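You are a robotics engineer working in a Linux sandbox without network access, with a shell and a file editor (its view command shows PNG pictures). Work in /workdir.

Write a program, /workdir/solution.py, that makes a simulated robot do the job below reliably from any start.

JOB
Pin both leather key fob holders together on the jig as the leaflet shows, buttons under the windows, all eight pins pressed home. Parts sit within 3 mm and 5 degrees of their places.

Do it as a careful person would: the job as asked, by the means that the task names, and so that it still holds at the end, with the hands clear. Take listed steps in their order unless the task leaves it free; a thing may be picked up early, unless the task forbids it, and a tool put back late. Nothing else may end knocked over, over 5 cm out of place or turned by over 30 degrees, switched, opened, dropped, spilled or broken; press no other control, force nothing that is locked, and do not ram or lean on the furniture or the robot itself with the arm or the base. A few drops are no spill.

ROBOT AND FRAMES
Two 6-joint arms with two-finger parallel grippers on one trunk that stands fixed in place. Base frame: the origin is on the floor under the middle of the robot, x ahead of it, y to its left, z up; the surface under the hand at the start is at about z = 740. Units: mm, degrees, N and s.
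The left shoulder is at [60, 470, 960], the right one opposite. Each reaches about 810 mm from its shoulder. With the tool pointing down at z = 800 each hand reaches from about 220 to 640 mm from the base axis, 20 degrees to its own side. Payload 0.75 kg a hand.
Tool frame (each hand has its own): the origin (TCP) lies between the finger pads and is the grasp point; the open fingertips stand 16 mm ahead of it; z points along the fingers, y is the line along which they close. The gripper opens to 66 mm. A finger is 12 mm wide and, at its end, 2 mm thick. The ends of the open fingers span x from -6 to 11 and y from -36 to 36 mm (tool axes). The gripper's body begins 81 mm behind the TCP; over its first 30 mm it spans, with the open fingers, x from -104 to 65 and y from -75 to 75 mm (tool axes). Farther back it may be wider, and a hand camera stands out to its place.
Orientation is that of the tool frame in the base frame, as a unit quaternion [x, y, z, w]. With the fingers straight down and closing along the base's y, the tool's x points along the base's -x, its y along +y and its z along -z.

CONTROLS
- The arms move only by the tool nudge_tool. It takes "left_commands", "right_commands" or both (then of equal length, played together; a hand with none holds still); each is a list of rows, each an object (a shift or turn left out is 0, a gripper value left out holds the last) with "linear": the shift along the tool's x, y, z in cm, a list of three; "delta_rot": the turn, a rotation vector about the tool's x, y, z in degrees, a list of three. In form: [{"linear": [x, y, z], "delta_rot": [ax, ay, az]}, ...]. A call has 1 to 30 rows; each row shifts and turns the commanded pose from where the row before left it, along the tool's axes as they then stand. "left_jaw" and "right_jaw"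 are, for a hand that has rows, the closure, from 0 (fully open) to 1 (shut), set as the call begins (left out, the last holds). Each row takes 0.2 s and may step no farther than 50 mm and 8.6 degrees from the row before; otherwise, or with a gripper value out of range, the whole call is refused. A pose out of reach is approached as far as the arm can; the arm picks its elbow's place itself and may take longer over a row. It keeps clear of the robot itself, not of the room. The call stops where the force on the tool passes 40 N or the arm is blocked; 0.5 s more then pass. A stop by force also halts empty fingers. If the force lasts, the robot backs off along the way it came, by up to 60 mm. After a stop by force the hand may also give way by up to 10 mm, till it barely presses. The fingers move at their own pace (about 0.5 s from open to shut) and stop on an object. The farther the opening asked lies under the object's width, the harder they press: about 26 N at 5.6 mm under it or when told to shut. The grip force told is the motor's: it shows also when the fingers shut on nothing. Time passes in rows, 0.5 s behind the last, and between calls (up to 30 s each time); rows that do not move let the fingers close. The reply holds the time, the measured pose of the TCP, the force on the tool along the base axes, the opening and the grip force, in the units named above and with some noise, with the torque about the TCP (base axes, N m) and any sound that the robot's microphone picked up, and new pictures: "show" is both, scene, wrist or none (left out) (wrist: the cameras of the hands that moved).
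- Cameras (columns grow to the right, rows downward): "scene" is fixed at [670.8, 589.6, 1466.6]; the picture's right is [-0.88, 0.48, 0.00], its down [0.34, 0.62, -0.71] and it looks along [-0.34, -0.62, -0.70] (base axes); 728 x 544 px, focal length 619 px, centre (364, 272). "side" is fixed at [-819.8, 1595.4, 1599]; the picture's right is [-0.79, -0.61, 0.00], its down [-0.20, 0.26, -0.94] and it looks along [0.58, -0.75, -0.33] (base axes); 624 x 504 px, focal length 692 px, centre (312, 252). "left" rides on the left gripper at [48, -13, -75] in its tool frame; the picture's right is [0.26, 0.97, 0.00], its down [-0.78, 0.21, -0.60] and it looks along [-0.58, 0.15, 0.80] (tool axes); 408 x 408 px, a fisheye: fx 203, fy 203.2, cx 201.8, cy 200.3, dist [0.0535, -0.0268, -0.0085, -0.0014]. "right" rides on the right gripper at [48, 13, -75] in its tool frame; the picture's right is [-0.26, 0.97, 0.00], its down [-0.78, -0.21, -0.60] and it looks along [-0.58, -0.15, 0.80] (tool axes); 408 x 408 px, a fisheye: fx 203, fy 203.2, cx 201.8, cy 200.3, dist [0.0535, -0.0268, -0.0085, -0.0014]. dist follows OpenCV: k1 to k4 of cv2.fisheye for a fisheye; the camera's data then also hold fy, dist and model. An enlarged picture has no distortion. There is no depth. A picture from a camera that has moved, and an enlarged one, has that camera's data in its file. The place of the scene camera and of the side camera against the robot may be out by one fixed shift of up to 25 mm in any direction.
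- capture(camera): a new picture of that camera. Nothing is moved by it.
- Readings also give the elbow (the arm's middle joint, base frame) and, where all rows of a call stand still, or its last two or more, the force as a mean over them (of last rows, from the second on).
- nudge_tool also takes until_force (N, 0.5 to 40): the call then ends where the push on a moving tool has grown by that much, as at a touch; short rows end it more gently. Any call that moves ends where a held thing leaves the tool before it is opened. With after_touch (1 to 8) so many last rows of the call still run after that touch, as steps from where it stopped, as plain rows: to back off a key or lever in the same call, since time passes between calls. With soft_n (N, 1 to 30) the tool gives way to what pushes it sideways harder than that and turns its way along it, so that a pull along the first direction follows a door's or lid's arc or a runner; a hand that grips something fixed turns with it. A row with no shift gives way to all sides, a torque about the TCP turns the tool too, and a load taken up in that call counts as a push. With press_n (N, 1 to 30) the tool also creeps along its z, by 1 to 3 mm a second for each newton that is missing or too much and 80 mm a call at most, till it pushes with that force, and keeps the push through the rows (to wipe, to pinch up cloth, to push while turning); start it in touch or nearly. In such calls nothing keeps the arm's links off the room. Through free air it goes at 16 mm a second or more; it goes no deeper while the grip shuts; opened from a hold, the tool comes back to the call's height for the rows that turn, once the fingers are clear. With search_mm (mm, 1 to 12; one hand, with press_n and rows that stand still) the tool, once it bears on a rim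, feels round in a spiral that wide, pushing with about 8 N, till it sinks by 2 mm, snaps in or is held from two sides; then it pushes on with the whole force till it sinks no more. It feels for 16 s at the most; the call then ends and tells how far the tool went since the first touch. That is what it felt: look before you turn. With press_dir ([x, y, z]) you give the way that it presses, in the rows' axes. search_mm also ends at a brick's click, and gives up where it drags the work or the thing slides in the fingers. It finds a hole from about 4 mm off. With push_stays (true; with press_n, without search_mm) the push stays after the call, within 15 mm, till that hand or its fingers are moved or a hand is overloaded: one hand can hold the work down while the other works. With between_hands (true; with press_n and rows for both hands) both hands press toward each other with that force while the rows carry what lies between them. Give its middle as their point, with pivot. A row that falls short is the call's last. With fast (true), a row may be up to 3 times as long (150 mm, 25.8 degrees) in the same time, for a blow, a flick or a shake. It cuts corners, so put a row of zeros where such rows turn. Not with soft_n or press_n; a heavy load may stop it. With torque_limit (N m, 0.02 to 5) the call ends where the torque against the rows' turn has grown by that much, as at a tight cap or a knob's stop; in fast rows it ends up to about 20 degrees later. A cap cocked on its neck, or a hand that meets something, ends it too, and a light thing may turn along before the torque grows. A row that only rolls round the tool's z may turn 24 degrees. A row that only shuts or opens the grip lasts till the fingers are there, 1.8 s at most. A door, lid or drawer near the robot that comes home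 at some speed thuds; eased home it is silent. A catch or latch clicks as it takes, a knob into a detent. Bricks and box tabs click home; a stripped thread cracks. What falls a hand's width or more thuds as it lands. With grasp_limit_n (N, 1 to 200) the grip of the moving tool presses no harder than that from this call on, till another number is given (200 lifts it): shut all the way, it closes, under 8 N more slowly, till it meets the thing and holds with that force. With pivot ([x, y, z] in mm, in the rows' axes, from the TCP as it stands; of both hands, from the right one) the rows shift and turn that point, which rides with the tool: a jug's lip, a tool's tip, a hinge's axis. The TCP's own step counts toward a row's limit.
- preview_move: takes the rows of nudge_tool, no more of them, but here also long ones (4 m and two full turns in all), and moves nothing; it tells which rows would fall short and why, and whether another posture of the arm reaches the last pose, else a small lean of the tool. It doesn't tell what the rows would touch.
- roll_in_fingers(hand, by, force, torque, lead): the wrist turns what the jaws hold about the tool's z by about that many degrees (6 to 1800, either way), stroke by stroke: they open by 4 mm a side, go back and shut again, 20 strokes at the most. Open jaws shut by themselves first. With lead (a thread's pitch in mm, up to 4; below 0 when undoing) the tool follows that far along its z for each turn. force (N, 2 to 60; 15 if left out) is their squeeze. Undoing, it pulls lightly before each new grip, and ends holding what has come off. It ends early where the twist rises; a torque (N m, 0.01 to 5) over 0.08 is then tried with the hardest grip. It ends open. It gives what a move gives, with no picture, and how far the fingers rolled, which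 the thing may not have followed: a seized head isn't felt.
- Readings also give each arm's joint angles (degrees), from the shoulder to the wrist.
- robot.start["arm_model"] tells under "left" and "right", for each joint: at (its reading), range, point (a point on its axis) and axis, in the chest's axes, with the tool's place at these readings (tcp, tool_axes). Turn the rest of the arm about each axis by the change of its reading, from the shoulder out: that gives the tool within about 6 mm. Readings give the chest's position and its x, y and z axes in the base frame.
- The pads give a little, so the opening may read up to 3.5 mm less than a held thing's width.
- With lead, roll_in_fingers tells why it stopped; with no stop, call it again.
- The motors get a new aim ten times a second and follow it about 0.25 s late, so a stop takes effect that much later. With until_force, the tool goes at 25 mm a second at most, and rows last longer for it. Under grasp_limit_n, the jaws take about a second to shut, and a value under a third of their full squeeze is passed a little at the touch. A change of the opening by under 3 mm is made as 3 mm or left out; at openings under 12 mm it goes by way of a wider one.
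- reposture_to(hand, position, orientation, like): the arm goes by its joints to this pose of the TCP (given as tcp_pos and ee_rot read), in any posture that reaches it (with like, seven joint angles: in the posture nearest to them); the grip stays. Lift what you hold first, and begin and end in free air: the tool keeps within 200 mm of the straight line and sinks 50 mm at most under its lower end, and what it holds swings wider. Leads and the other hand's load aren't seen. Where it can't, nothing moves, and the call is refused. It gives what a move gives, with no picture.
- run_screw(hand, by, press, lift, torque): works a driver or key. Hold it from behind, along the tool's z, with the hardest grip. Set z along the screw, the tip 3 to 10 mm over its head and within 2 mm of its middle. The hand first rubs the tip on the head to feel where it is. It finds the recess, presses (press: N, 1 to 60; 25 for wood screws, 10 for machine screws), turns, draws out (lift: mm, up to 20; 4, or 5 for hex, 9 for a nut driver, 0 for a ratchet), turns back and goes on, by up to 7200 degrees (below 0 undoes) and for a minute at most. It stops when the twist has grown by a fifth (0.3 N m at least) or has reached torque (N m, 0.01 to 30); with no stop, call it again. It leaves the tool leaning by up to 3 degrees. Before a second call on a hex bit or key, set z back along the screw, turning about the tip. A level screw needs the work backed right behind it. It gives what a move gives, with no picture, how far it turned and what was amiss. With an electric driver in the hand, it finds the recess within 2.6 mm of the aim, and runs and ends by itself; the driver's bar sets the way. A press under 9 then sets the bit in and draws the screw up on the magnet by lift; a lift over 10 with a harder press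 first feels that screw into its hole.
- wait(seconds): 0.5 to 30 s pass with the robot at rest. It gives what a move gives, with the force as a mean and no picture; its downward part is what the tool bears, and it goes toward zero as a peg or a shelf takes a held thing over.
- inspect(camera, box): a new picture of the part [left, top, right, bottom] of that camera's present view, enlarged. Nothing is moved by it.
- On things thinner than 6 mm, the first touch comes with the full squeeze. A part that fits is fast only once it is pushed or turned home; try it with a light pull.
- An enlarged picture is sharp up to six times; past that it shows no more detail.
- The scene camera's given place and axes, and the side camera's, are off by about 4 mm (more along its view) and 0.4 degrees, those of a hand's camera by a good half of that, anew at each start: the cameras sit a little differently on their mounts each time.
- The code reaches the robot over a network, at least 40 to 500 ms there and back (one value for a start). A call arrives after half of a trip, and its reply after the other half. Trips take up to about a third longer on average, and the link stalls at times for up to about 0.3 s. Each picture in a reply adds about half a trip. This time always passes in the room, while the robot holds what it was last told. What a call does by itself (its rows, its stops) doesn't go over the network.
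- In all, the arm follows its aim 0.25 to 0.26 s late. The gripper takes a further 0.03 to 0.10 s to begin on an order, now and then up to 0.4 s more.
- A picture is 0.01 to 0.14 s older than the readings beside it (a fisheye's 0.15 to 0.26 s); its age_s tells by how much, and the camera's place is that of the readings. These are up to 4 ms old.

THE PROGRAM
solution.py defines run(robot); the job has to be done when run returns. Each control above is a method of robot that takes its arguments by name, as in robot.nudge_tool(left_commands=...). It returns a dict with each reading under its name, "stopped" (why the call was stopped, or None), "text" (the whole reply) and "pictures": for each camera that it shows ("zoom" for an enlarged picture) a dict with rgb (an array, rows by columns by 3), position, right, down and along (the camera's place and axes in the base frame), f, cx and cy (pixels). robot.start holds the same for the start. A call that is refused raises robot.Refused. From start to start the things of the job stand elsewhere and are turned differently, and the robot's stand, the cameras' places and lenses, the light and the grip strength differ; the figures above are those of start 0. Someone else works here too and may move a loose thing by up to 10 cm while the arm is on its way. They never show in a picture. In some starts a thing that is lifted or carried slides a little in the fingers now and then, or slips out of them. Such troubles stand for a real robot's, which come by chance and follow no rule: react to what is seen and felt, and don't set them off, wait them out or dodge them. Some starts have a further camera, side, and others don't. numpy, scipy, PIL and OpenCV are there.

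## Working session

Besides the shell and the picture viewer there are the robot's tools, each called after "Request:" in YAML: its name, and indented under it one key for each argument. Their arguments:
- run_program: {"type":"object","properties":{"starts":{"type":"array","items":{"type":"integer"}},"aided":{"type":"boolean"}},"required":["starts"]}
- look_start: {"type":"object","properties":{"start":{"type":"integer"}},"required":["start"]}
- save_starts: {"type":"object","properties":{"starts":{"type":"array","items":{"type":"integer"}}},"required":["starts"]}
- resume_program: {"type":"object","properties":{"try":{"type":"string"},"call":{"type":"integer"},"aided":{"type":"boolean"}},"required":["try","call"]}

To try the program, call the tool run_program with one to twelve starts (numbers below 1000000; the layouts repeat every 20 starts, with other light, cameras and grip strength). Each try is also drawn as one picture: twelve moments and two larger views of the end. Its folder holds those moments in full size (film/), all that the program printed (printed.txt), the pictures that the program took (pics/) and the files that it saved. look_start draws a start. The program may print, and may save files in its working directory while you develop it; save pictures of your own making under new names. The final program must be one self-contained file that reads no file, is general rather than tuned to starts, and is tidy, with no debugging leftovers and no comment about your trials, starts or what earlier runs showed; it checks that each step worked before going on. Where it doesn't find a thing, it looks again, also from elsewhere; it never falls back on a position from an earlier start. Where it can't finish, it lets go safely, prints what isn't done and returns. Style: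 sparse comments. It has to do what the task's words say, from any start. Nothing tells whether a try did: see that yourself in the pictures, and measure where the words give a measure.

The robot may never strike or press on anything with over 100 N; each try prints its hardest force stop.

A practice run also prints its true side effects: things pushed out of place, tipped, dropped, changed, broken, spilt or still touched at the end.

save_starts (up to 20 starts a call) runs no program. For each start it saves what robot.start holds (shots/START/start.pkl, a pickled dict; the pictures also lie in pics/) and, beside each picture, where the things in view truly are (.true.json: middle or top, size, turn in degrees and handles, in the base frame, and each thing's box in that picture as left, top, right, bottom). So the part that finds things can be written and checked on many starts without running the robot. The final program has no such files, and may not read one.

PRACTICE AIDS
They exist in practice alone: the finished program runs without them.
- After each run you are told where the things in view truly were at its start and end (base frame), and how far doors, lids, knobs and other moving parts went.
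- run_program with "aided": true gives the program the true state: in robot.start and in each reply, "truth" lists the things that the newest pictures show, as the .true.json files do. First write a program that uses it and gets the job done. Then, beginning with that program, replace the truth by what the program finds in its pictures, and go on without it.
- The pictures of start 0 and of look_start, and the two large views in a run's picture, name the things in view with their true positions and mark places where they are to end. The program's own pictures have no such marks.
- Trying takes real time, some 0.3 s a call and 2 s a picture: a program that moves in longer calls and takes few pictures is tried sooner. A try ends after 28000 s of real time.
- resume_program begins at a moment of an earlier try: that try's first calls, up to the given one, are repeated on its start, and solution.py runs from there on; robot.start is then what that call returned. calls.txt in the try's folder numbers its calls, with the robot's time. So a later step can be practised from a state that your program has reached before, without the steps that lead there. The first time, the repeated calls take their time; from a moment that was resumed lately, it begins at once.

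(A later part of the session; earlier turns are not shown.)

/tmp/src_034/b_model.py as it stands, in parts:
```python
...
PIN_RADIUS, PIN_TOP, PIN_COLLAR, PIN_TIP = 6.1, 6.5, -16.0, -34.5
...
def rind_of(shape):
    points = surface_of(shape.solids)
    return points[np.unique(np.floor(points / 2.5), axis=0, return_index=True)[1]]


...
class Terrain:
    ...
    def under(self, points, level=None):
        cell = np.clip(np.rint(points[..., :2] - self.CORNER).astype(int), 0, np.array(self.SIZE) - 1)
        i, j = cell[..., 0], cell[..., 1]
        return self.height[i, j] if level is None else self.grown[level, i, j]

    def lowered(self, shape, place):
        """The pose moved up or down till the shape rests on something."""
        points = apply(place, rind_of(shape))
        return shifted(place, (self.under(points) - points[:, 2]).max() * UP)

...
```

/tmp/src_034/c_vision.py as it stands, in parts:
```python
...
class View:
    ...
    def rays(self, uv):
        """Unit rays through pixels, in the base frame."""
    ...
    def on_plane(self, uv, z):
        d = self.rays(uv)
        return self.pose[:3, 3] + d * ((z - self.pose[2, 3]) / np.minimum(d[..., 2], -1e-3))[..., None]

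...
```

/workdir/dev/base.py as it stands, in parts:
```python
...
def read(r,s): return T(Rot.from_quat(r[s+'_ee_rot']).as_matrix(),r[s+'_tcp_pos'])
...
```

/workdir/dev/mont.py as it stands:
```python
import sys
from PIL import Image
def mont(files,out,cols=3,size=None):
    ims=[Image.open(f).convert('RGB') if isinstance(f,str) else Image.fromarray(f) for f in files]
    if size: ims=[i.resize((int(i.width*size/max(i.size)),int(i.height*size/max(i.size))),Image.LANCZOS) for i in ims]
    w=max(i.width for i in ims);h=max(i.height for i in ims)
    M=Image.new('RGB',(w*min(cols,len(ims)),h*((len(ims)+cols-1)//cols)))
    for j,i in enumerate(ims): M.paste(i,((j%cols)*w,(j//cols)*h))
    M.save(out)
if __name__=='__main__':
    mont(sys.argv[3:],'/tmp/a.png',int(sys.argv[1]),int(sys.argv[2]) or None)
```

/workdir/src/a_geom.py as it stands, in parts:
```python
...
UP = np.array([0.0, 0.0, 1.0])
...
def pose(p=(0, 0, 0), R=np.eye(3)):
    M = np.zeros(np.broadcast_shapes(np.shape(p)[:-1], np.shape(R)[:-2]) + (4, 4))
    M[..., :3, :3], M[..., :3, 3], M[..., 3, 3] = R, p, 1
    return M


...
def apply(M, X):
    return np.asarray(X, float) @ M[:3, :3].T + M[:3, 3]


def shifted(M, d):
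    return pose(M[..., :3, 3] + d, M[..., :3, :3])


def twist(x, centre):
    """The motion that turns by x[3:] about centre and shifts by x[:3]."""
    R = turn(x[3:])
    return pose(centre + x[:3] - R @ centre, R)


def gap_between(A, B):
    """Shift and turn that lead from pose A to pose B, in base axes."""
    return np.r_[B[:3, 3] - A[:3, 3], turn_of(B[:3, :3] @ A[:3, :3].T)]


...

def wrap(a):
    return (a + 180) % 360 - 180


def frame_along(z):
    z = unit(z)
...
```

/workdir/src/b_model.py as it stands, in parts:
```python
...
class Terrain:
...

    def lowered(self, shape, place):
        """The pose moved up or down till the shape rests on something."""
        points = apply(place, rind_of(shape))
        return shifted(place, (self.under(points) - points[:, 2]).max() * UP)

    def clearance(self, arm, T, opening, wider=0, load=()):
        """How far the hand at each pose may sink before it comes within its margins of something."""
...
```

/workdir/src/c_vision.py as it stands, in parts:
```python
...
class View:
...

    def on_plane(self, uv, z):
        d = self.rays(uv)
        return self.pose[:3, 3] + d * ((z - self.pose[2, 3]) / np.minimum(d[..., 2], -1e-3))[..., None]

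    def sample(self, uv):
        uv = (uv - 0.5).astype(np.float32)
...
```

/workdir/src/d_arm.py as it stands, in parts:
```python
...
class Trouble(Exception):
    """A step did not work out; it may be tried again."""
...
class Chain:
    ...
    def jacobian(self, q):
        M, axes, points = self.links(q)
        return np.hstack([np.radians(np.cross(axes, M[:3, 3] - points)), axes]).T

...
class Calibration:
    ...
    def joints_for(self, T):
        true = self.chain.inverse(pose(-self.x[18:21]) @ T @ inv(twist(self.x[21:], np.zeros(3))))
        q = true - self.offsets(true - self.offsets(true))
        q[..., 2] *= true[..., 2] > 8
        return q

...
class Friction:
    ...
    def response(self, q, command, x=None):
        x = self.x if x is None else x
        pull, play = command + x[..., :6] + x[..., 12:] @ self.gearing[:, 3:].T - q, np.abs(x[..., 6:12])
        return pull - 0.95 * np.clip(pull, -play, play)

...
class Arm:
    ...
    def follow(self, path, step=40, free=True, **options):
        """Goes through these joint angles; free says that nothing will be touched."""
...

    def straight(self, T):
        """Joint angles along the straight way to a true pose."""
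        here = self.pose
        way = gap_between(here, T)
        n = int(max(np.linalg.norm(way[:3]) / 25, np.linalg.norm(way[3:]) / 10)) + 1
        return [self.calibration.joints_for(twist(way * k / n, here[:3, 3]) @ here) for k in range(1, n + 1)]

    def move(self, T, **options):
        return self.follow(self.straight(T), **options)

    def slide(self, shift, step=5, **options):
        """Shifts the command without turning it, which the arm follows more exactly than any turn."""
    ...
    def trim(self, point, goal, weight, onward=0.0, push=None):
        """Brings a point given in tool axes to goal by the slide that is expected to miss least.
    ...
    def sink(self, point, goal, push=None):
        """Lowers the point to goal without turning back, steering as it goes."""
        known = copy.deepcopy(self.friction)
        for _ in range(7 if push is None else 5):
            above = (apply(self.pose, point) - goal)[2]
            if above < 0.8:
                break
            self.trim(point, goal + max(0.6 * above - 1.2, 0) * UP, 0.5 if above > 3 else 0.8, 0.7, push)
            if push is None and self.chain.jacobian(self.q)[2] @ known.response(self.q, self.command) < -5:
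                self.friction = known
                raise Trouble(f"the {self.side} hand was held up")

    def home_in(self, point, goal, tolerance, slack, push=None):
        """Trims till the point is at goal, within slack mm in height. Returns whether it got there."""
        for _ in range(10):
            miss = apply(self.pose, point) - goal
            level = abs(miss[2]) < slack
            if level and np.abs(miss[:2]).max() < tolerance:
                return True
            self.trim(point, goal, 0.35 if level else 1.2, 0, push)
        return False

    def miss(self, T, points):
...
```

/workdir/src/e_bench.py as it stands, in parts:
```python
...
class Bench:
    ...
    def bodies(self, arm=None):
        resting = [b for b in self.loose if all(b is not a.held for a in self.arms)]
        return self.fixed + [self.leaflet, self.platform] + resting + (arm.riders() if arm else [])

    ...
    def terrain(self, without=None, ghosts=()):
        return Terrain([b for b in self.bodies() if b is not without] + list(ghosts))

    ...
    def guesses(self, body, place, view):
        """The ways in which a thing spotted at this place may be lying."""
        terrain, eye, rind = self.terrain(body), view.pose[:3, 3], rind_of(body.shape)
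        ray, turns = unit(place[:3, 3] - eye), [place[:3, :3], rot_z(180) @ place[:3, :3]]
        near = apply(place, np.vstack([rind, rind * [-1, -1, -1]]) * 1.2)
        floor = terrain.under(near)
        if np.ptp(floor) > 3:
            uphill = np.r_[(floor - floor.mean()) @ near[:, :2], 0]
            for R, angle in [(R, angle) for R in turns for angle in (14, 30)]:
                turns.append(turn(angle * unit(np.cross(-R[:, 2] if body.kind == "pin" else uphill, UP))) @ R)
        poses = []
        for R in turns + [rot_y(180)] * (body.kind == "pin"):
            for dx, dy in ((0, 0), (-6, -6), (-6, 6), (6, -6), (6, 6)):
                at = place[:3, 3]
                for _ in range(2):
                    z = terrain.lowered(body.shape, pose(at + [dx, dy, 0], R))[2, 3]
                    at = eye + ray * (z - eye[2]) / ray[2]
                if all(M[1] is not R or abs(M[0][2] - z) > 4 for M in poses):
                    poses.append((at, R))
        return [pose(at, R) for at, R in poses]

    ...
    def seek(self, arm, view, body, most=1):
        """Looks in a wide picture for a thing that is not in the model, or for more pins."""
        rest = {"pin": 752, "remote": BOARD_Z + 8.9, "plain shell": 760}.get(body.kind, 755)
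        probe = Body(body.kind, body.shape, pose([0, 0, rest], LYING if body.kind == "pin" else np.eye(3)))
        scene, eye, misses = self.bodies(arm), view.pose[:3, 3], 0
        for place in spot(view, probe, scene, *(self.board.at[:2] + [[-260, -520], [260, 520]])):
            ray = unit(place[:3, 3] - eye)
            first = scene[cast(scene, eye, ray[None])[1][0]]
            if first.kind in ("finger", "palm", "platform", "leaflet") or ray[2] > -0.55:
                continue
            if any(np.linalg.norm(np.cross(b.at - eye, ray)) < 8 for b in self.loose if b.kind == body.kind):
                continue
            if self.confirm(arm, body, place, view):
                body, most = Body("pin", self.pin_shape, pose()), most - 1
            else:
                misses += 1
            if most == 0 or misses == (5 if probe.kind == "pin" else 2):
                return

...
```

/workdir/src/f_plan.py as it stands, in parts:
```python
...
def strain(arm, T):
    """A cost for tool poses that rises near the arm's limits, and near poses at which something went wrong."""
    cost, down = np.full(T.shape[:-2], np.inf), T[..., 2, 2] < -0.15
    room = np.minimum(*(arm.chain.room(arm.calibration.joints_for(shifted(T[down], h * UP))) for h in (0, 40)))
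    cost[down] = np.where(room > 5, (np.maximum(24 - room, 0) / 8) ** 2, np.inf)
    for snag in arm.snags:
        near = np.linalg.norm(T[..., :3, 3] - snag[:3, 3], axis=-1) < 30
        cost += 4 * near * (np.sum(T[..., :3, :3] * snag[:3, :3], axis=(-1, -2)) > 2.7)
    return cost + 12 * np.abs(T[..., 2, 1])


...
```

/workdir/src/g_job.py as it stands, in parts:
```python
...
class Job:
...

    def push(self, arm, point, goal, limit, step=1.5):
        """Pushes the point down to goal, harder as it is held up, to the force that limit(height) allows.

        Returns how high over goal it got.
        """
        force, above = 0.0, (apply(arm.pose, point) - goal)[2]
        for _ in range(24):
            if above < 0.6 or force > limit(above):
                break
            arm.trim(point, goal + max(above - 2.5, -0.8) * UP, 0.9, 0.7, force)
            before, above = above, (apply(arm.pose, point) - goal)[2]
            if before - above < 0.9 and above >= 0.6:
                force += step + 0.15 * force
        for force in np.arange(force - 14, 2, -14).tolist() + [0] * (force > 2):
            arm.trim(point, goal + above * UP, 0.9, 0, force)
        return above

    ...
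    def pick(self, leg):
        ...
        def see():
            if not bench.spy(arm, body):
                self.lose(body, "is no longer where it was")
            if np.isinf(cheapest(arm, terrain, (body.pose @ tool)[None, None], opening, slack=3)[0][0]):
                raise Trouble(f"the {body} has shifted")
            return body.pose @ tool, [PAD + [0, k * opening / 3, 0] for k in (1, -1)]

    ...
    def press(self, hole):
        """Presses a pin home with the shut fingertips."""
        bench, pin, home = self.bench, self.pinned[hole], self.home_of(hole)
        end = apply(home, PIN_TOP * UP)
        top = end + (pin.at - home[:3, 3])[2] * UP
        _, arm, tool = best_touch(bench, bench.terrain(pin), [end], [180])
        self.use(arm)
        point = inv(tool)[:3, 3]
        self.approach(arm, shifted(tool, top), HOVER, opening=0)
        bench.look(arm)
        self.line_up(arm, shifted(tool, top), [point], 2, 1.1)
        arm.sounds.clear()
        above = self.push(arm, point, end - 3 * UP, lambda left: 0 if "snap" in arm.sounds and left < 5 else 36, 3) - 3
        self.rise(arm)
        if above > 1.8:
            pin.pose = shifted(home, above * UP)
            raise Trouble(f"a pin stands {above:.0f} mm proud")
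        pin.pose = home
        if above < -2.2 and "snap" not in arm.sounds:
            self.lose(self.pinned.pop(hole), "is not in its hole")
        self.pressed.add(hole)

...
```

```bash
cd /workdir; for s in 10 14 16; do echo == $s; grep -E 'PICK.*pin|STOP|DRAG|WAYOUT|TROUBLE|FAIL|hover|confirm T' runs/036_start$s/dbg.txt | cut -c1-150; done; grep -n -B3 -A12 search_mm runs/028_start1/solution.py | head -60
```

```text
== 10
[3]   hover left [  0 290]
[8]   hover left [  0 290]
[12]  confirm True black remote at [-117.9  126.3  760.6] rot [ -0.5  -0.9 174.9] 0.93/186 o004_conf.jpg
[13]  confirm True brass pin at [ 47.1 390.9 746.1] head -4 pitch 0.1 0.83/68 o005_conf.jpg
[14]  confirm True brass pin at [133.5 286.  747.3] head 154 pitch 17.0 0.91/70 o006_conf.jpg
[15]  confirm True brass pin at [-150.4  174.4  759.2] head 92 pitch 5.8 0.77/56 o007_conf.jpg
[17]  confirm True brass pin at [-101.7  178.   758.1] head 135 pitch -0.0 0.67/51 o009_conf.jpg
[21]   hover left [ 0 80]
[25]  confirm True blue remote at [-126.5  -13.8  760.6] rot [  0.7  -0.2 -89.1] 0.77/175 o014_conf.jpg
[26]  confirm True brass pin at [ 115.7 -117.3  758.1] head 162 pitch 0.1 0.85/57 o015_conf.jpg
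[27]  confirm True brass pin at [ 122.5 -172.1  753. ] head -101 pitch -0.0 0.88/43 o016_conf.jpg
[29]   hover left [-170   80]
[33]  confirm True brass pin at [-148.7  -91.4  758.1] head -82 pitch -0.1 0.96/68 o019_conf.jpg
[34]  confirm True brass pin at [ -45.4 -196.7  758.1] head -4 pitch -0.2 0.88/43 o020_conf.jpg
[34]   hover left [-170  290]
[37]   hover right [   0 -290]
[44]   hover right [   0 -290]
[47]   hover right [  0 -80]
[50]   hover right [-170  -80]
[53]   hover right [-170 -290]
[429] PICK left brass pin at [-150.4  174.4  759.2] head 92 pitch 5.8 head 92 tilt 36 camz -0.6 yz -0.0 w 12.2 open 23.0 cost 0.85 last True
[512] TROUBLE Trying again: the pin was held up 2 mm into its hole.
[553] TROUBLE Trying again: the pin was held up 2 mm into its hole.
[598] PICK right brass pin at [-148.7  -91.4  758.1] head -82 pitch -0.1 head -82 tilt 30 camz -0.5 yz -0.0 w 12.2 open 23.0 cost 0.2 last True
[644] PICK right brass pin at [ -45.4 -196.7  758.1] head -4 pitch -0.2 head -4 tilt 30 camz -0.5 yz -0.0 w 12.2 open 23.0 cost 0.8 last True
[689] PICK left brass pin at [-101.7  178.   758.1] head 135 pitch -0.0 head 135 tilt 14 camz 0.2 yz 0.0 w 12.2 open 23.0 cost 14.36 last False
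[710] STOP brass pin [-135.  120.  758.] head 60 tilt 15 camz 0.3 yz 0.0
[719] PICK right brass pin at [-135.8  122.6  758.1] head 60 pitch 1.7 head 60 tilt 32 camz -0.5 yz -0.0 w 12.2 open 23.0 cost 0.66 last True
[775] PICK left brass pin at [133.5 286.  747.3] head 154 pitch 17.0 head -27 tilt 13 camz -0.2 yz 0.0 w 12.2 open 23.0 cost 18.93 last False
[803] STOP brass pin [-135.   40.  758.] head -89 tilt 29 camz -0.5 yz 0.0
[814] PICK right brass pin at [-135.5   41.9  758.1] head 91 pitch 0.1 head 91 tilt 30 camz -0.5 yz -0.0 w 12.2 open 23.0 cost 0.15 last True
[864] PICK right brass pin at [ 115.7 -117.3  758.1] head 162 pitch 0.1 head -18 tilt 15 camz 0.3 yz 0.0 w 12.2 open 23.0 cost 19.64 last False
[881] STOP brass pin [-135.  -40.  758.] head 150 tilt 16 camz 0.3 yz -0.0
[891] PICK right brass pin at [-136.3  -41.7  758.1] head -30 pitch -0.9 head -30 tilt 29 camz -0.5 yz -0.0 w 12.2 open 23.0 cost 0.13 last True
[936] TROUBLE Trying again: the pin was held up 2 mm into its hole.
[992] PICK left brass pin at [ 47.1 390.9 746.1] head -4 pitch 0.1 head -94 tilt 30 camz -0.0 yz -0.5 w 7.7 open 12.5 cost 28.01 last False
[1017] STOP brass pin [-135.   80.  758.] head -76 tilt 1 camz 0.0 yz -0.0
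[1029] PICK right brass pin at [-134.1   80.7  758.1] head 88 pitch -2.2 head 88 tilt 28 camz -0.5 yz -0.0 w 12.2 open 23.0 cost 0.13 last True
[1084] PICK right brass pin at [ 122.5 -172.1  753. ] head -101 pitch -0.0 head 112 tilt 18 camz 0.3 yz -0.2 w 7.7 open 18.5 cost 31.44 last False
[1089] TROUBLE Trying again: the brass pin has shifted.
[1091] PICK right brass pin at [ 127.7 -179.3  752.8] head -101 pitch -0.2 head 79 tilt 15 camz -0.3 yz -0.0 w 7.7 open 12.5 cost 26.64 last False
[1110] TROUBLE Trying again: the brass pin has shifted.
[1112] DRAG ['brass pin at [ 126.2 -179.7  746.1] head -101 pitch 0.3']
[1122] DRAGGED ['brass pin at [ 126.  -180.2  746. ] head -101 pitch 0.2'] right head -13 tilt 20 camz 0.3 yz -0.0
[1122] TROUBLE Trying again: the right hand was held up.
[1124] DRAG ['brass pin at [ 126.  -180.2  746. ] head -101 pitch 0.2']
[1131] DRAGGED ['brass pin at [ 126.8 -180.   745.8] head -102 pitch 0.5'] right head -13 tilt 20 camz -0.3 yz 0.0
[1131] TROUBLE Trying again: the right hand was held up.
[1133] DRAG ['brass pin at [ 126.8 -180.   745.8] head -102 pitch 0.5']
[1141] DRAGGED ['brass pin at [ 126.4 -180.4  745.9] head -101 pitch 0.7'] right head 31 tilt 20 camz -0.3 yz 0.0
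[1141] TROUBLE Trying again: the right hand was held up.
[1143] DRAG ['brass pin at [ 126.4 -180.4  745.9] head -101 pitch 0.7']
[1150] DRAGGED ['brass pin at [ 126.  -180.4  745.8] head -101 pitch 0.5'] right head 44 tilt 21 camz 0.4 yz 0.0
[1150] TROUBLE Trying again: the right hand was held up.
[1152] DRAG ['brass pin at [ 126.  -180.4  745.8] head -101 pitch 0.5']
[1160] DRAGGED ['brass pin at [ 126.1 -180.2  745.7] head -101 pitch 0.4'] right head 1 tilt 21 camz 0.4 yz -0.0
[1160] TROUBLE Trying again: the right hand was held up.
[1162] DRAG ['brass pin at [ 126.1 -180.2  745.7] head -101 pitch 0.4']
[1183] DRAGGED ['brass pin at [ 132.8 -180.6  745.7] head -100 pitch 0.6'] right head 45 tilt 10 camz -0.0 yz -0.2
[1183] PICK right brass pin at [ 132.8 -180.6  745.7] head -100 pitch 0.6 head 79 tilt 14 camz 0.2 yz 0.0 w 12.2 open 17.0 cost 26.2 last False
[1203] STOP brass pin [-135.  -40.  758.] head 151 tilt 15 camz 0.3 yz -0.0
[1214] PICK right brass pin at [-134.3  -40.7  758.1] head -29 pitch 0.1 head -29 tilt 30 camz -0.5 yz -0.0 w 12.2 open 23.0 cost 0.13 last True
== 14
[3]   hover left [  0 290]
[8]   hover left [  0 290]
[14]  confirm True brass pin at [ 65.6 421.4 746.1] head 19 pitch -0.1 0.88/65 o006_conf.jpg
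[15]  confirm True brass pin at [ 90.7 211.3 758.1] head 42 pitch 0.1 0.85/76 o007_conf.jpg
[17]   hover left [ 0 80]
[23]  confirm True brass pin at [-122.2   24.5  758.1] head 1 pitch -0.0 0.55/51 o013_conf.jpg
[24]  confirm True brass pin at [ 87.5 -84.5 758.1] head -8 pitch -0.1 0.93/70 o014_conf.jpg
[26]  confirm True brass pin at [-177.7   50.1  747.9] head 25 pitch 32.3 0.90/46 o016_conf.jpg
[30]   hover left [-170   80]
[34]  confirm True black remote at [-79.6 156.5 760.9] rot [  0.2  -0.  -46.4] 0.84/190 o021_conf.jpg
[35]  confirm True blue remote at [ -99.9 -151.5  760.7] rot [0.2 0.  0.2] 0.95/160 o022_conf.jpg
[36]  confirm True brass pin at [-104.9 -107.1  759.1] head 52 pitch 10.6 0.74/53 o023_conf.jpg
[37]   hover left [-170  290]
[40]   hover right [   0 -290]
[47]   hover right [   0 -290]
[50]   hover right [  0 -80]
[53]   hover right [-170  -80]
[56]   hover right [-170 -290]
[60]  confirm True brass pin at [-150.4 -315.6  758. ] head -133 pitch -0.2 0.75/75 o029_conf.jpg
[61]   hover right [-100 -190  960]
[64]   hover right [-100    0  960]
[67]   hover right [110   0 960]
[70]   hover right [ 110 -190  960]
[73]   hover right [ 110 -360  960]
[76]   hover right [-100 -380  960]
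[79]   hover right [   0 -100  960]
[82]   hover right [-190 -300  960]
[85]   hover right [   0 -480  960]
[88]   hover left [-100  190  960]
[94]   hover left [-100    0  960]
[97]   hover left [110   0 960]
[100]   hover left [110 190 960]
[105]   hover left [110 360 960]
[108]   hover left [-100  380  960]
[112]  confirm True brass pin at [-140.3  332.9  758. ] head -120 pitch 0.1 0.92/89 o034_conf.jpg
[112] PICK right brass pin at [ 87.5 -84.5 758.1] head -8 pitch -0.1 head -8 tilt 30 camz 0.5 yz -0.0 w 12.2 open 23.0 cost 14.44 last False
[132] STOP brass pin [-135.  -41.  758.] head 90 tilt 31 camz 0.5 yz 0.0
[144] PICK right brass pin at [-104.9 -107.1  759.1] head 52 pitch 10.6 head 53 tilt 11 camz -0.2 yz -0.0 w 12.2 open 23.0 cost 15.65 last False
[162] STOP brass pin [ -44. -200.  758.] head -88 tilt 1 camz 0.0 yz -0.0
[181] TROUBLE Trying again: the left hand was held up.
[293] TROUBLE Trying again: the green plain shell does not sit right.
[460] TROUBLE Trying again: the left hand was held up.
[642] PICK right brass pin at [-122.2   24.5  758.1] head 1 pitch -0.0 head 1 tilt 30 camz -0.5 yz -0.0 w 12.2 open 23.0 cost 0.51 last True
[684] TROUBLE Trying again: the pin was held up 2 mm into its hole.
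[710] PICK right brass pin at [-135.   -40.   758.1] head 90 pitch -0.5 head 90 tilt 30 camz -0.5 yz -0.0 w 12.2 open 23.0 cost 0.13 last True
[757] PICK right brass pin at [ -46.1 -199.4  758.1] head 90 pitch -0.3 head 90 tilt 30 camz -0.5 yz -0.0 w 12.2 open 23.0 cost 0.25 last True
[804] PICK left brass pin at [ 65.6 421.4 746.1] head 19 pitch -0.1 head 19 tilt 30 camz -0.5 yz -0.0 w 12.2 open 23.0 cost 13.99 last False
[831] STOP brass pin [-135.   39.  758.] head -29 tilt 29 camz -0.5 yz 0.0
[844] PICK right brass pin at [-134.7   41.1  758.1] head -30 pitch 0.6 head -29 tilt 31 camz -0.5 yz -0.0 w 12.2 open 23.0 cost 0.78 last True
[902] PICK right brass pin at [-177.7   50.1  747.9] head 25 pitch 32.3 head 25 tilt 32 camz -0.5 yz -0.0 w 12.2 open 23.0 cost 16.27 last False
[914] TROUBLE Trying again: the brass pin has shifted.
[916] PICK right brass pin at [-150.4 -315.6  758. ] head -133 pitch -0.2 head 47 tilt 30 camz 0.5 yz 0.0 w 12.2 open 23.0 cost 18.72 last False
[945] STOP brass pin [-135.  -81.  758.] head 119 tilt 29 camz 0.5 yz -0.0
[958] PICK right brass pin at [-134.   -79.6  758.1] head -61 pitch 2.9 head -61 tilt 33 camz -0.5 yz -0.0 w 12.2 open 23.0 cost 0.13 last True
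[1006] PICK left brass pin at [-176.7   53.   747.3] head 29 pitch 32.4 head -58 tilt 17 camz -0.1 yz -0.3 w 12.2 open 23.0 cost 21.87 last False
[1036] STOP brass pin [-136.  119.  758.] head -91 tilt 26 camz 0.4 yz -0.0
[1048] PICK right brass pin at [-136.6  120.2  758.1] head 90 pitch 0.9 head 90 tilt 31 camz -0.5 yz -0.0 w 12.2 open 23.0 cost 0.27 last True
[1108] PICK left brass pin at [-140.3  332.9  758. ] head -120 pitch 0.1 head 28 tilt 18 camz 0.3 yz 0.2 w 7.7 open 18.5 cost 25.12 last False
[1114] TROUBLE Trying again: the brass pin has shifted.
[1116] PICK left brass pin at [-139.8  332.6  758.1] head -118 pitch 0.1 head 29 tilt 18 camz -0.3 yz -0.2 w 7.7 open 12.5 cost 25.15 last False
[1141] STOP brass pin [-135.   79.  758.] head -92 tilt 16 camz -0.3 yz -0.0
[1152] PICK right brass pin at [-134.6   80.2  758.1] head 89 pitch 1.1 head 90 tilt 31 camz -0.5 yz -0.0 w 12.2 open 23.0 cost 0.13 last True
[1216] PICK left brass pin at [ 90.7 211.3 758.1] head 42 pitch 0.1 head -48 tilt 20 camz 0.0 yz 0.3 w 12.2 open 17.0 cost 27.77 last False
[1245] STOP brass pin [-136.  119.  758.] head -171 tilt 1 camz -0.0 yz -0.0
[1258] PICK right brass pin at [-135.   120.5  758.1] head 28 pitch 2.3 head 29 tilt 32 camz -0.5 yz -0.0 w 12.2 open 23.0 cost 0.22 last True
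[1371] TROUBLE Trying again: the right hand was held up.
[1378] TROUBLE Trying again: the right hand was held up.
[1430] TROUBLE Trying again: the right hand was held up.
[1461] TROUBLE Trying again: the right hand was held up.
[1486] TROUBLE Trying again: the right hand was held up.
== 16
[3]   hover left [  0 290]
[8]   hover left [  0 290]
[12]  confirm True black remote at [-100.4  149.2  760.6] rot [ 0.4 -0.6  0.3] 0.93/205 o003_conf.jpg
[15]  confirm True brass pin at [-94.6 301.5 758. ] head 83 pitch -0.1 0.68/64 o006_conf.jpg
[16]  confirm True brass pin at [-86.6 254.4 758.1] head -85 pitch 0.1 0.75/67 o007_conf.jpg
[17]  confirm True brass pin at [-29.2 186.4 758.1] head 161 pitch -0.1 0.80/78 o008_conf.jpg
[22]   hover left [ 0 80]
[26]  confirm True blue remote at [ 98.3 -43.2 760.7] rot [ 0.3 -0.  66.6] 0.95/218 o015_conf.jpg
[27]  confirm True brass pin at [ 109.4 -226.3  758.1] head -102 pitch -0.0 0.89/34 o016_conf.jpg
[28]  confirm True brass pin at [-168.    99.9  759.5] head 49 pitch 27.3 0.62/42 o017_conf.jpg
[29]  confirm True brass pin at [  90.8 -163.1  758.1] head -20 pitch -0.1 0.94/46 o018_conf.jpg
[31]   hover left [-170   80]
[35]  confirm True brass pin at [ -35.7 -129.3  758.1] head -76 pitch -0.1 0.89/47 o021_conf.jpg
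[35]   hover left [-170  290]
[38]   hover right [   0 -290]
[45]   hover right [   0 -290]
[48]   hover right [  0 -80]
[51]   hover right [-170  -80]
[54]   hover right [-170 -290]
[58]  confirm True brass pin at [ -19.5 -374.2  758.1] head -148 pitch 0.0 0.90/61 o026_conf.jpg
[58] PICK right brass pin at [ -35.7 -129.3  758.1] head -76 pitch -0.1 head -76 tilt 14 camz -0.2 yz 0.0 w 12.2 open 23.0 cost 15.08 last False
[76] STOP brass pin [-135.    0.  758.] head -29 tilt 14 camz -0.3 yz 0.0
[168] TROUBLE Trying again: the green plain shell does not sit right.
[505] PICK left brass pin at [-133.7   -0.8  758.1] head -30 pitch -1.3 head -30 tilt 29 camz -0.5 yz -0.0 w 12.2 open 23.0 cost 0.33 last True
[563] PICK right brass pin at [  90.8 -163.1  758.1] head -20 pitch -0.1 head -21 tilt 30 camz -0.5 yz -0.0 w 12.2 open 23.0 cost 1.61 last True
[609] PICK right brass pin at [ -19.5 -374.2  758.1] head -148 pitch 0.0 head -148 tilt 30 camz -0.5 yz -0.0 w 12.2 open 23.0 cost 4.71 last True
[681] PICK right brass pin at [-168.    99.9  759.5] head 49 pitch 27.3 head 49 tilt 27 camz -0.5 yz -0.0 w 12.2 open 23.0 cost 15.06 last False
[686]     SPYFAIL [0. 0. 0. 0. 0. 0.] ['0.06/10', '0.10/13', '0.13/15', '0.17/23', '0.08/10', '0.14/17', '0.15/21', '0.19/21', '0.10/13'] o091_spy.jpg
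[686] TROUBLE Trying again: the brass pin is no longer where it was.
[688]   hover right [-188.  100.  960.]
[692]  confirm True brass pin at [-177.   101.8  747.9] head 52 pitch 27.1 0.73/88 o092_conf.jpg
[692] PICK left brass pin at [-29.2 186.4 758.1] head 161 pitch -0.1 head -19 tilt 0 camz -0.0 yz 0.0 w 12.2 open 23.0 cost 15.75 last False
[714] STOP brass pin [-135.   80.  758.] head -124 tilt 1 camz -0.0 yz 0.0
[727] PICK right brass pin at [-135.5   81.1  758.1] head 30 pitch 1.7 head 29 tilt 32 camz -0.5 yz -0.0 w 12.2 open 23.0 cost 0.36 last True
[777] PICK left brass pin at [-86.6 254.4 758.1] head -85 pitch 0.1 head -85 tilt 0 camz 0.0 yz -0.0 w 12.2 open 17.0 cost 18.05 last False
[783] TROUBLE Trying again: the brass pin has shifted.
[785] PICK right brass pin at [ 109.4 -226.3  758.1] head -102 pitch -0.0 head 78 tilt 30 camz 0.5 yz 0.0 w 12.2 open 23.0 cost 19.14 last False
[820] STOP brass pin [-135.   40.  758.] head 88 tilt 30 camz 0.5 yz -0.0
[832] PICK left brass pin at [-134.7   38.7  758.1] head -93 pitch 1.4 head -93 tilt 31 camz -0.5 yz -0.0 w 12.2 open 23.0 cost 0.13 last True
[895] PICK left brass pin at [-177.   101.8  747.9] head 52 pitch 27.1 head 38 tilt 42 camz -0.7 yz -0.2 w 12.2 open 17.0 cost 20.24 last False
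[922] STOP brass pin [-135.   80.  758.] head 29 tilt 19 camz -0.3 yz -0.0
[934] PICK right brass pin at [-136.1   79.9  758.1] head 29 pitch -1.6 head 29 tilt 28 camz -0.5 yz -0.0 w 12.2 open 23.0 cost 0.43 last True
[983] PICK left brass pin at [-88.6 254.8 758.1] head -82 pitch 0.2 head -83 tilt 0 camz -0.0 yz 0.0 w 7.7 open 18.5 cost 20.13 last False
[1003] STOP brass pin [-105.  120.  758.] head -102 tilt 0 camz -0.0 yz 0.0
[1016] PICK left brass pin at [-104.8  119.9  758.1] head -121 pitch -0.4 head -121 tilt 30 camz -0.5 yz -0.0 w 12.2 open 23.0 cost 0.15 last True
[1083] PICK left brass pin at [-94.6 301.5 758. ] head 83 pitch -0.1 head -130 tilt 18 camz -0.3 yz -0.2 w 7.7 open 12.5 cost 25.56 last False
[1088] TROUBLE Trying again: the brass pin has shifted.
[1090] PICK left brass pin at [-96.1 302.1 757.9] head 84 pitch 0.3 head 173 tilt 20 camz -0.0 yz 0.3 w 7.7 open 12.5 cost 26.64 last False
[1108] STOP brass pin [-135.   80.  758.] head 36 tilt 0 camz -0.0 yz 0.0
[1121] PICK right brass pin at [-134.6   79.9  758.1] head 29 pitch -0.2 head 29 tilt 30 camz -0.5 yz -0.0 w 12.2 open 23.0 cost 0.4 last True
[1241] TROUBLE Trying again: the right hand was held up.
1601-            b.measure_hold(arm,views)
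1602-            P('  seen',apply(arm.pose@arm.hold,TIP)-mouth,'lean',lean_of(arm.pose@arm.hold))
1603-        f0=arm.force
1604:        st=arm.send([],3,press_n=8,search_mm=2,press_dir=(arm.read[:3,:3].T@-UP).round(3).tolist())
1605-        P('DOWN',apply(arm.pose@arm.hold,TIP)-mouth,'dF',arm.force-f0,st); P(arm.reply['text'])
1606-        see()
1607-        arm.command=arm.q.copy()
1608-        arm.set_jaws(20); arm.riders(); arm.held=None
1609-        job.rise(arm,20)
1610-        views=b.look(arm,corners_of(pin,6),pin)
1611-        P(save('result',views[1],[pin,shell],b.bodies(arm)))
1612-    except Exception: P(traceback.format_exc())
```

```bash
cd /workdir; ls runs/036_start14/pics | grep png | head -60 | tr '\n' ' '; awk '{n=substr($1,2,length($1)-2)+0; if(n<=112)print}' runs/036_start14/dbg.txt | cut -c1-140 | grep -v 'reg '; sed -n 8,42p runs/036_start14/calls.txt | tr '\n' ';'
```

```text
000_left.png 000_right.png 000_scene.png 000_side.png 004_scene.png 009_left.png 010_zoom.png 014_left.png 015_zoom.png 016_zoom.png 017_zoom.png 018_zoom.png 019_zoom.png 020_zoom.png 024_left.png 025_zoom.png 026_zoom.png 027_zoom.png 028_zoom.png 029_zoom.png 030_zoom.png 031_zoom.png 032_zoom.png 034_zoom.png 035_zoom.png 039_left.png 040_zoom.png 041_zoom.png 042_zoom.png 043_zoom.png 047_left.png 055_right.png 056_zoom.png 060_right.png 063_right.png 067_right.png 071_right.png 072_zoom.png 073_zoom.png 076_right.png 080_right.png 084_right.png 087_right.png 091_right.png 095_right.png 099_right.png 1010_right.png 1011_zoom.png 1023_right.png 1024_zoom.png 102_right.png 1032_right.png 1033_zoom.png 1043_right.png 1044_zoom.png 1049_right.png 1050_zoom.png 1068_right.png 1069_zoom.png 106_right.png [3]   hover left [  0 290]
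[8] fingers [ 4.97  0.17 -5.95 -0.02 -0.04 -0.09] 0.95/104 o002_fing.jpg
[8]   hover left [  0 290]
[12]  confirm False black remote [-83.  165.5 760.9] 0.00/0 o004_conf.jpg
[13]  confirm False black remote [-260.   344.   760.9] 0.00/0 o005_conf.jpg
[14]  confirm True brass pin at [ 65.6 421.4 746.1] head 19 pitch -0.1 0.88/65 o006_conf.jpg
[15]  confirm True brass pin at [ 90.7 211.3 758.1] head 42 pitch 0.1 0.85/76 o007_conf.jpg
[16]  confirm False brass pin [ 71.5 414.5 752. ] 0.00/0 o008_conf.jpg
[17]  confirm False brass pin [ -8.  519.5 752. ] 0.00/0 o009_conf.jpg
[17]   hover left [ 0 80]
[21]  confirm False black remote [-260.   -11.5  760.9] 0.00/0 o011_conf.jpg
[22]  confirm False black remote [-260.    48.5  760.9] 0.00/0 o012_conf.jpg
[23]  confirm True brass pin at [-122.2   24.5  758.1] head 1 pitch -0.0 0.55/51 o013_conf.jpg
[24]  confirm True brass pin at [ 87.5 -84.5 758.1] head -8 pitch -0.1 0.93/70 o014_conf.jpg
[25]  confirm False brass pin [100. -91. 752.] 0.00/0 o015_conf.jpg
[26]  confirm True brass pin at [-177.7   50.1  747.9] head 25 pitch 32.3 0.90/46 o016_conf.jpg
[27]  confirm False brass pin [-167.   56.  752.] 0.00/0 o017_conf.jpg
[28]  confirm False brass pin [-114.5   26.   752. ] 0.00/0 o018_conf.jpg
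[29]  confirm False brass pin [ 98.5 -80.5 752. ] 0.00/0 o019_conf.jpg
[30]  confirm False brass pin [-131.   14.  752.] 0.00/0 o020_conf.jpg
[30]   hover left [-170   80]
[34]  confirm True black remote at [-79.6 156.5 760.9] rot [  0.2  -0.  -46.4] 0.84/190 o021_conf.jpg
[35]  confirm True blue remote at [ -99.9 -151.5  760.7] rot [0.2 0.  0.2] 0.95/160 o022_conf.jpg
[36]  confirm True brass pin at [-104.9 -107.1  759.1] head 52 pitch 10.6 0.74/53 o023_conf.jpg
[37]  confirm False brass pin [ -95. -106.  752.] 0.00/0 o024_conf.jpg
[37]   hover left [-170  290]
[40]   hover right [   0 -290]
[47] fingers [ 0.25 -0.08 -3.17 -0.16 -0.1   0.26] 0.97/105 o027_fing.jpg
[47]   hover right [   0 -290]
[50]   hover right [  0 -80]
[53]   hover right [-170  -80]
[56]   hover right [-170 -290]
[60]  confirm True brass pin at [-150.4 -315.6  758. ] head -133 pitch -0.2 0.75/75 o029_conf.jpg
[61]  confirm False brass pin [-156.5 -322.   752. ] 0.00/0 o030_conf.jpg
[61]   hover right [-100 -190  960]
[64]   hover right [-100    0  960]
[67]   hover right [110   0 960]
[70]   hover right [ 110 -190  960]
[73]   hover right [ 110 -360  960]
[76]   hover right [-100 -380  960]
[79]   hover right [   0 -100  960]
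[82]   hover right [-190 -300  960]
[85]   hover right [   0 -480  960]
[88]   hover left [-100  190  960]
[94]   hover left [-100    0  960]
[97]   hover left [110   0 960]
[100]   hover left [110 190 960]
[104]  confirm False brass pin [107.5 434.  752. ] 0.00/0 o031_conf.jpg
[105]  confirm False brass pin [115.  441.5 752. ] 0.00/0 o032_conf.jpg
[105]   hover left [110 360 960]
[108]   hover left [-100  380  960]
[112]  confirm True brass pin at [-140.3  332.9  758. ] head -120 pitch 0.1 0.92/89 o034_conf.jpg
[112] PICK right brass pin at [ 87.5 -84.5 758.1] head -8 pitch -0.1 head -8 tilt 30 camz 0.5 yz -0.0 w 12.2 open 23.0 cost 14.44 last False
8 17.3 s inspect;9 18.7 s nudge_tool;10 19.8 s wait;11 19.9 s capture;12 20.5 s inspect;13 20.8 s inspect;14 21.6 s inspect;15 21.8 s inspect;16 22.3 s inspect;17 22.9 s inspect;18 26.4 s nudge_tool;19 27.5 s wait;20 27.6 s capture;21 28.2 s inspect;22 28.4 s inspect;23 29.3 s inspect;24 29.5 s inspect;25 29.9 s inspect;26 30.5 s inspect;27 31.1 s inspect;28 31.7 s inspect;29 32.3 s inspect;30 32.9 s inspect;31 36.5 s nudge_tool;32 37.5 s wait;33 37.6 s capture;34 38.2 s inspect;35 38.8 s inspect;36 39.4 s inspect;37 39.7 s inspect;38 43.2 s nudge_tool;39 44.3 s wait;40 44.4 s capture;41 51.5 s nudge_tool;42 53.6 s nudge_tool;
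```

```bash
cd /workdir; P=runs/036_start14/pics; ls $P | grep left.png | sort -n | head -14 | tr '\n' ' '; python dev/mont.py 3 520 $P/014_left.png $P/039_left.png $P/047_left.png $(ls $P/*left.png | sort -V | sed -n '10,12p')
```

```text
000_left.png 009_left.png 014_left.png 024_left.png 039_left.png 047_left.png 114_left.png 118_left.png 121_left.png 125_left.png 130_left.png 134_left.png 211_left.png 219_left.png 
```

View /tmp/a.png

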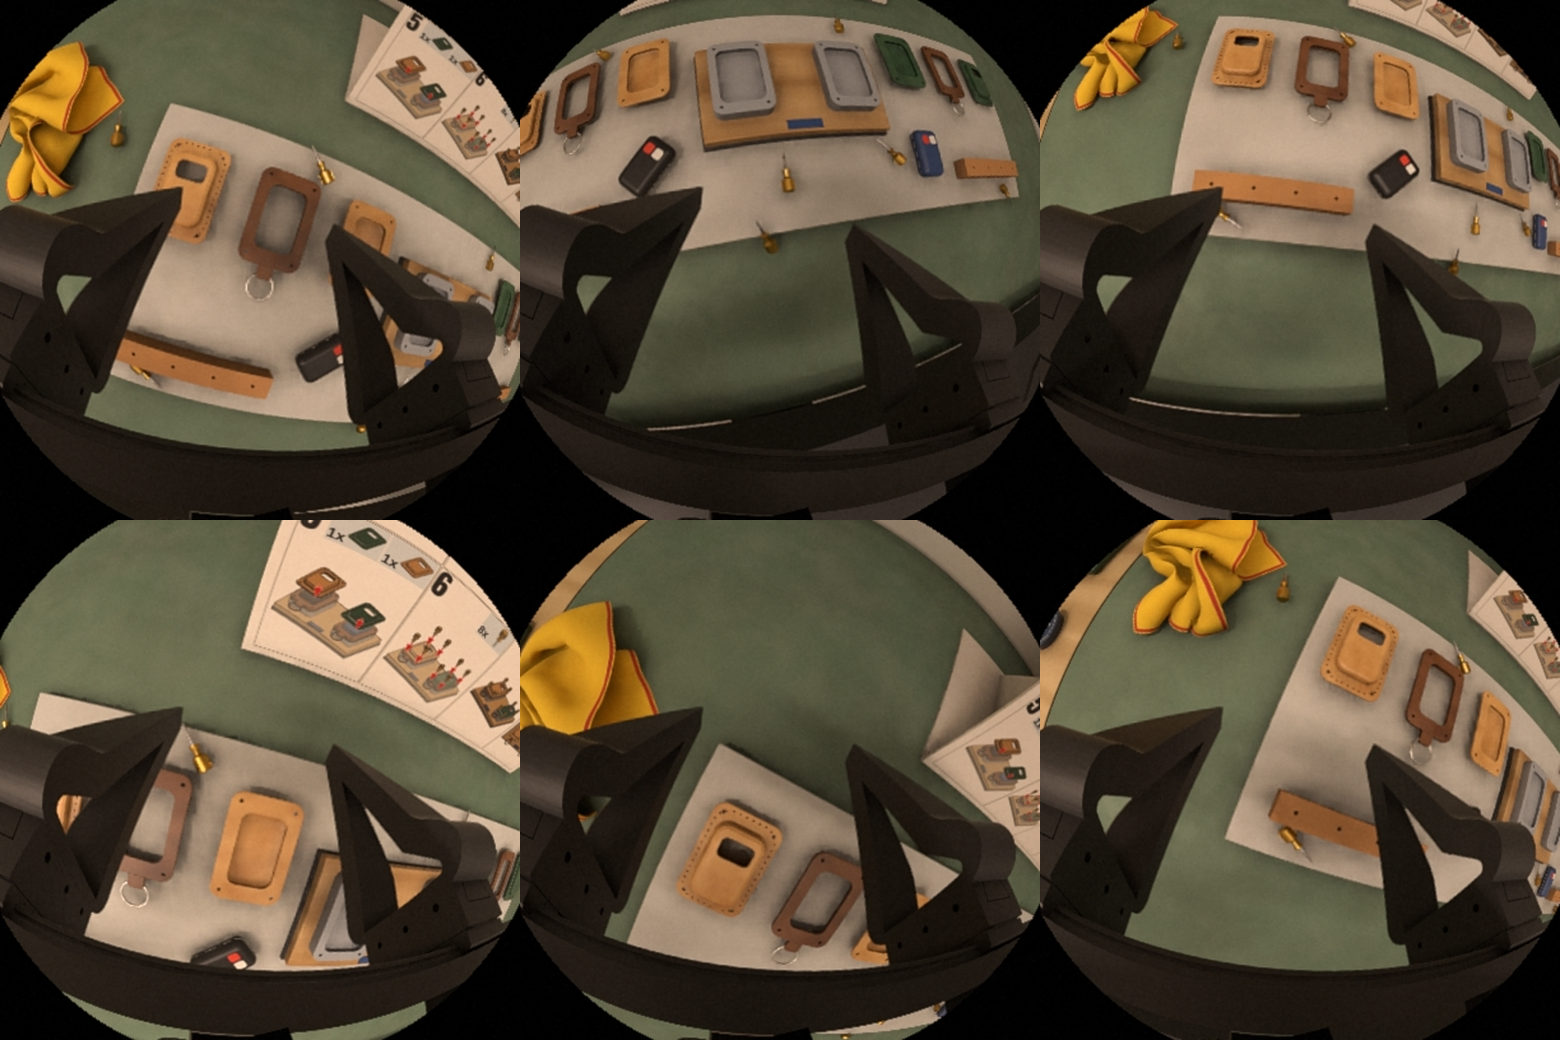

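```bash
cd /workdir; rm -rf /tmp/src_036; cp -r src /tmp/src_036; python - <<'E'
def sub(p,a,b):
    s=open(p).read(); assert s.count(a)==1,(p,a,s.count(a)); open(p,'w').write(s.replace(a,b))
sub('src/d_arm.py','''        known = copy.deepcopy(self.friction)
        for _ in range(7 if push is None else 5):
            above = (apply(self.pose, point) - goal)[2]
            if above < 0.8:
                break
            self.trim(point, goal + max(0.6 * above - 1.2, 0) * UP, 0.5 if above > 3 else 0.8, 0.7, push)
            if push is None and self.chain.jacobian(self.q)[2] @ known.response(self.q, self.command) < -5:
                self.friction = known
                raise Trouble(f"the {self.side} hand was held up")
''','''        above, owed = (apply(self.pose, point) - goal)[2], 0
        for _ in range(8 if push is None else 5):
            if above < 0.8:
                break
            if not owed:
                known = copy.deepcopy(self.friction)
            before, aim = above, max(0.6 * above - 1.2, 0)
            self.trim(point, goal + aim * UP, 0.5 if above > 3 else 0.8, 0.7, push)
            above = (apply(self.pose, point) - goal)[2]
            owed = 0 if before - above > 0.4 else owed + max(before - aim, 3)
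            if owed > 11:
                self.friction = known
                if push is None and above > 3:
                    raise Trouble(f"the {self.side} hand was held up")
                break
''')
sub('src/d_arm.py','''        """Trims till the point is at goal, within slack mm in height. Returns whether it got there."""
        for _ in range(10):
            miss = apply(self.pose, point) - goal
            level = abs(miss[2]) < slack
            if level and np.abs(miss[:2]).max() < tolerance:
                return True
            self.trim(point, goal, 0.35 if level else 1.2, 0, push)
        return False
''','''        """Trims till the point is at goal, within slack mm in height, or nearly so."""
        for n in range(10):
            miss = apply(self.pose, point) - goal
            level = abs(miss[2]) < slack + 0.1 * n
            if level and np.abs(miss[:2]).max() < tolerance + 0.04 * n:
                break
            self.trim(point, goal, 0.35 if level else 1.2, 0, push)
''')
sub('src/d_arm.py','''    def straight(self, T):
        """Joint angles along the straight way to a true pose."""
        here = self.pose
        way = gap_between(here, T)
        n = int(max(np.linalg.norm(way[:3]) / 25, np.linalg.norm(way[3:]) / 10)) + 1
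        return [self.calibration.joints_for(twist(way * k / n, here[:3, 3]) @ here) for k in range(1, n + 1)]

    def move(self, T, **options):
        return self.follow(self.straight(T), **options)

''','')
sub('src/a_geom.py','''def wrap(a):
    return (a + 180) % 360 - 180


''','')
sub('src/c_vision.py','''    def on_plane(self, uv, z):
        d = self.rays(uv)
        return self.pose[:3, 3] + d * ((z - self.pose[2, 3]) / np.minimum(d[..., 2], -1e-3))[..., None]

''','')
sub('src/f_plan.py','cost += 4 * near *','cost += 2.5 * near *')
sub('src/g_job.py','''    def push(self, arm, point, goal, limit, step=1.5):
        """Pushes the point down to goal, harder as it is held up, to the force that limit(height) allows.

        Returns how high over goal it got.
        """
        force, above = 0.0, (apply(arm.pose, point) - goal)[2]
        for _ in range(24):
            if above < 0.6 or force > limit(above):
                break
            arm.trim(point, goal + max(above - 2.5, -0.8) * UP, 0.9, 0.7, force)
            before, above = above, (apply(arm.pose, point) - goal)[2]
            if before - above < 0.9 and above >= 0.6:
                force += step + 0.15 * force
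''','''    def push(self, arm, point, goal, limit):
        """Pushes the point down to goal. Returns how high over it the point got.

        While it is held up, it leans toward the goal and pushes harder, to the force that limit(height) allows.
        """
        force, lean, above = 0.0, np.zeros(3), (apply(arm.pose, point) - goal)[2]
        for _ in range(30):
            if above < 0.6 or force > limit(above):
                break
            arm.trim(point, goal + lean + max(above - 2.5, -0.8) * UP, 0.9, 0.7, force)
            miss = apply(arm.pose, point) - goal
            before, above = above, miss[2]
            if before - above < 0.9 and above >= 0.6:
                force += max(limit(above) / 6.5, 0.9)
                lean = np.clip(lean - miss * [0.7, 0.7, 0], -3, 3)
            else:
                lean *= 0.3
''')
sub('src/g_job.py','lambda left: 0 if "snap" in arm.sounds and left < 5 else 36, 3) - 3','lambda left: 17 if "snap" in arm.sounds and left < 5 else 36) - 3')
sub('src/g_job.py','''                raise Trouble(f"the {body} has shifted")''','''                arm.aim = None
                raise Trouble(f"the {body} needs another grasp")''')
sub('src/e_bench.py','''        scene, eye, misses = self.bodies(arm), view.pose[:3, 3], 0
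''','''        scene, eye, misses = self.bodies(arm), view.pose[:3, 3], 0
''')
sub('src/e_bench.py','''            if any(np.linalg.norm(np.cross(b.at - eye, ray)) < 8 for b in self.loose if b.kind == body.kind):
                continue
''','''            if any(np.linalg.norm(np.cross(b.at - eye, ray)) < (8 if b in scene else 18)
                   for b in self.loose if b.kind == body.kind):
                continue
''')
sub('src/e_bench.py','''            for dx, dy in ((0, 0), (-6, -6), (-6, 6), (6, -6), (6, 6)):
                at = place[:3, 3]
                for _ in range(2):
                    z = terrain.lowered(body.shape, pose(at + [dx, dy, 0], R))[2, 3]
''','''            base = np.array([-PIN_RADIUS * UP]) if body.kind == "pin" and abs(R[2, 2]) < 0.1 else rind @ R.T
            for dx, dy in ((0, 0), (-6, -6), (-6, 6), (6, -6), (6, 6)):
                at = place[:3, 3]
                for _ in range(2):
                    z = (terrain.under(base + at + [dx, dy, 0]) - base[:, 2]).max()
''')
sub('src/b_model.py','''    def lowered(self, shape, place):
        """The pose moved up or down till the shape rests on something."""
        points = apply(place, rind_of(shape))
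        return shifted(place, (self.under(points) - points[:, 2]).max() * UP)

''','')
E
grep -n "lowered\|\.who\|\.line\b" src/*.py | head -20; python dev/mont.py 4 400 shots/{0,5,13,15}/pics/000_{left,right}.png
```

```text
src/b_model.py:87:        self.line(outline(a, b, r, z1, centre), step=step)
src/b_model.py:89:            self.line(outline(a, b, r, z0, centre), step=step)
src/b_model.py:91:            self.line(outline(*pocket[:3], z1, centre), step=step)
src/b_model.py:96:            self.line(ring(r, z, place), LOG_COLOUR[colour] - 0.8, 0.5)
src/b_model.py:131:    s.line(outline(5.2, 18.4, 0, -13.7, (-56, 0)), LOG_COLOUR["label"])
src/b_model.py:156:    return s.line(outline(8.1, 13, 4, 11.7, (14.8, 0)))
src/b_model.py:165:        s.line(outline(5.05, 4.6, 2.4, 9.6, (14.6, y)), LOG_COLOUR[ink], 0.7)
src/b_model.py:184:    s.line(apply(lean, [[0, -218, 0], [0, 218, 0], [0, 218, 291], [0, -218, 291]]), step=4)
src/c_vision.py:115:        self.who, self.line, self.marked = who[keep], line[keep], marked[keep]
src/d_arm.py:264:                waypoints += 2 * waypoints[-1:] + self.line(command, q - lag, 45)  # dwell, then take up the play
src/d_arm.py:266:            waypoints += self.line(command, goal - lag, step)
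src/f_plan.py:254:    steps = np.array([arm.q] + arm.line(arm.q, q, 20))
```

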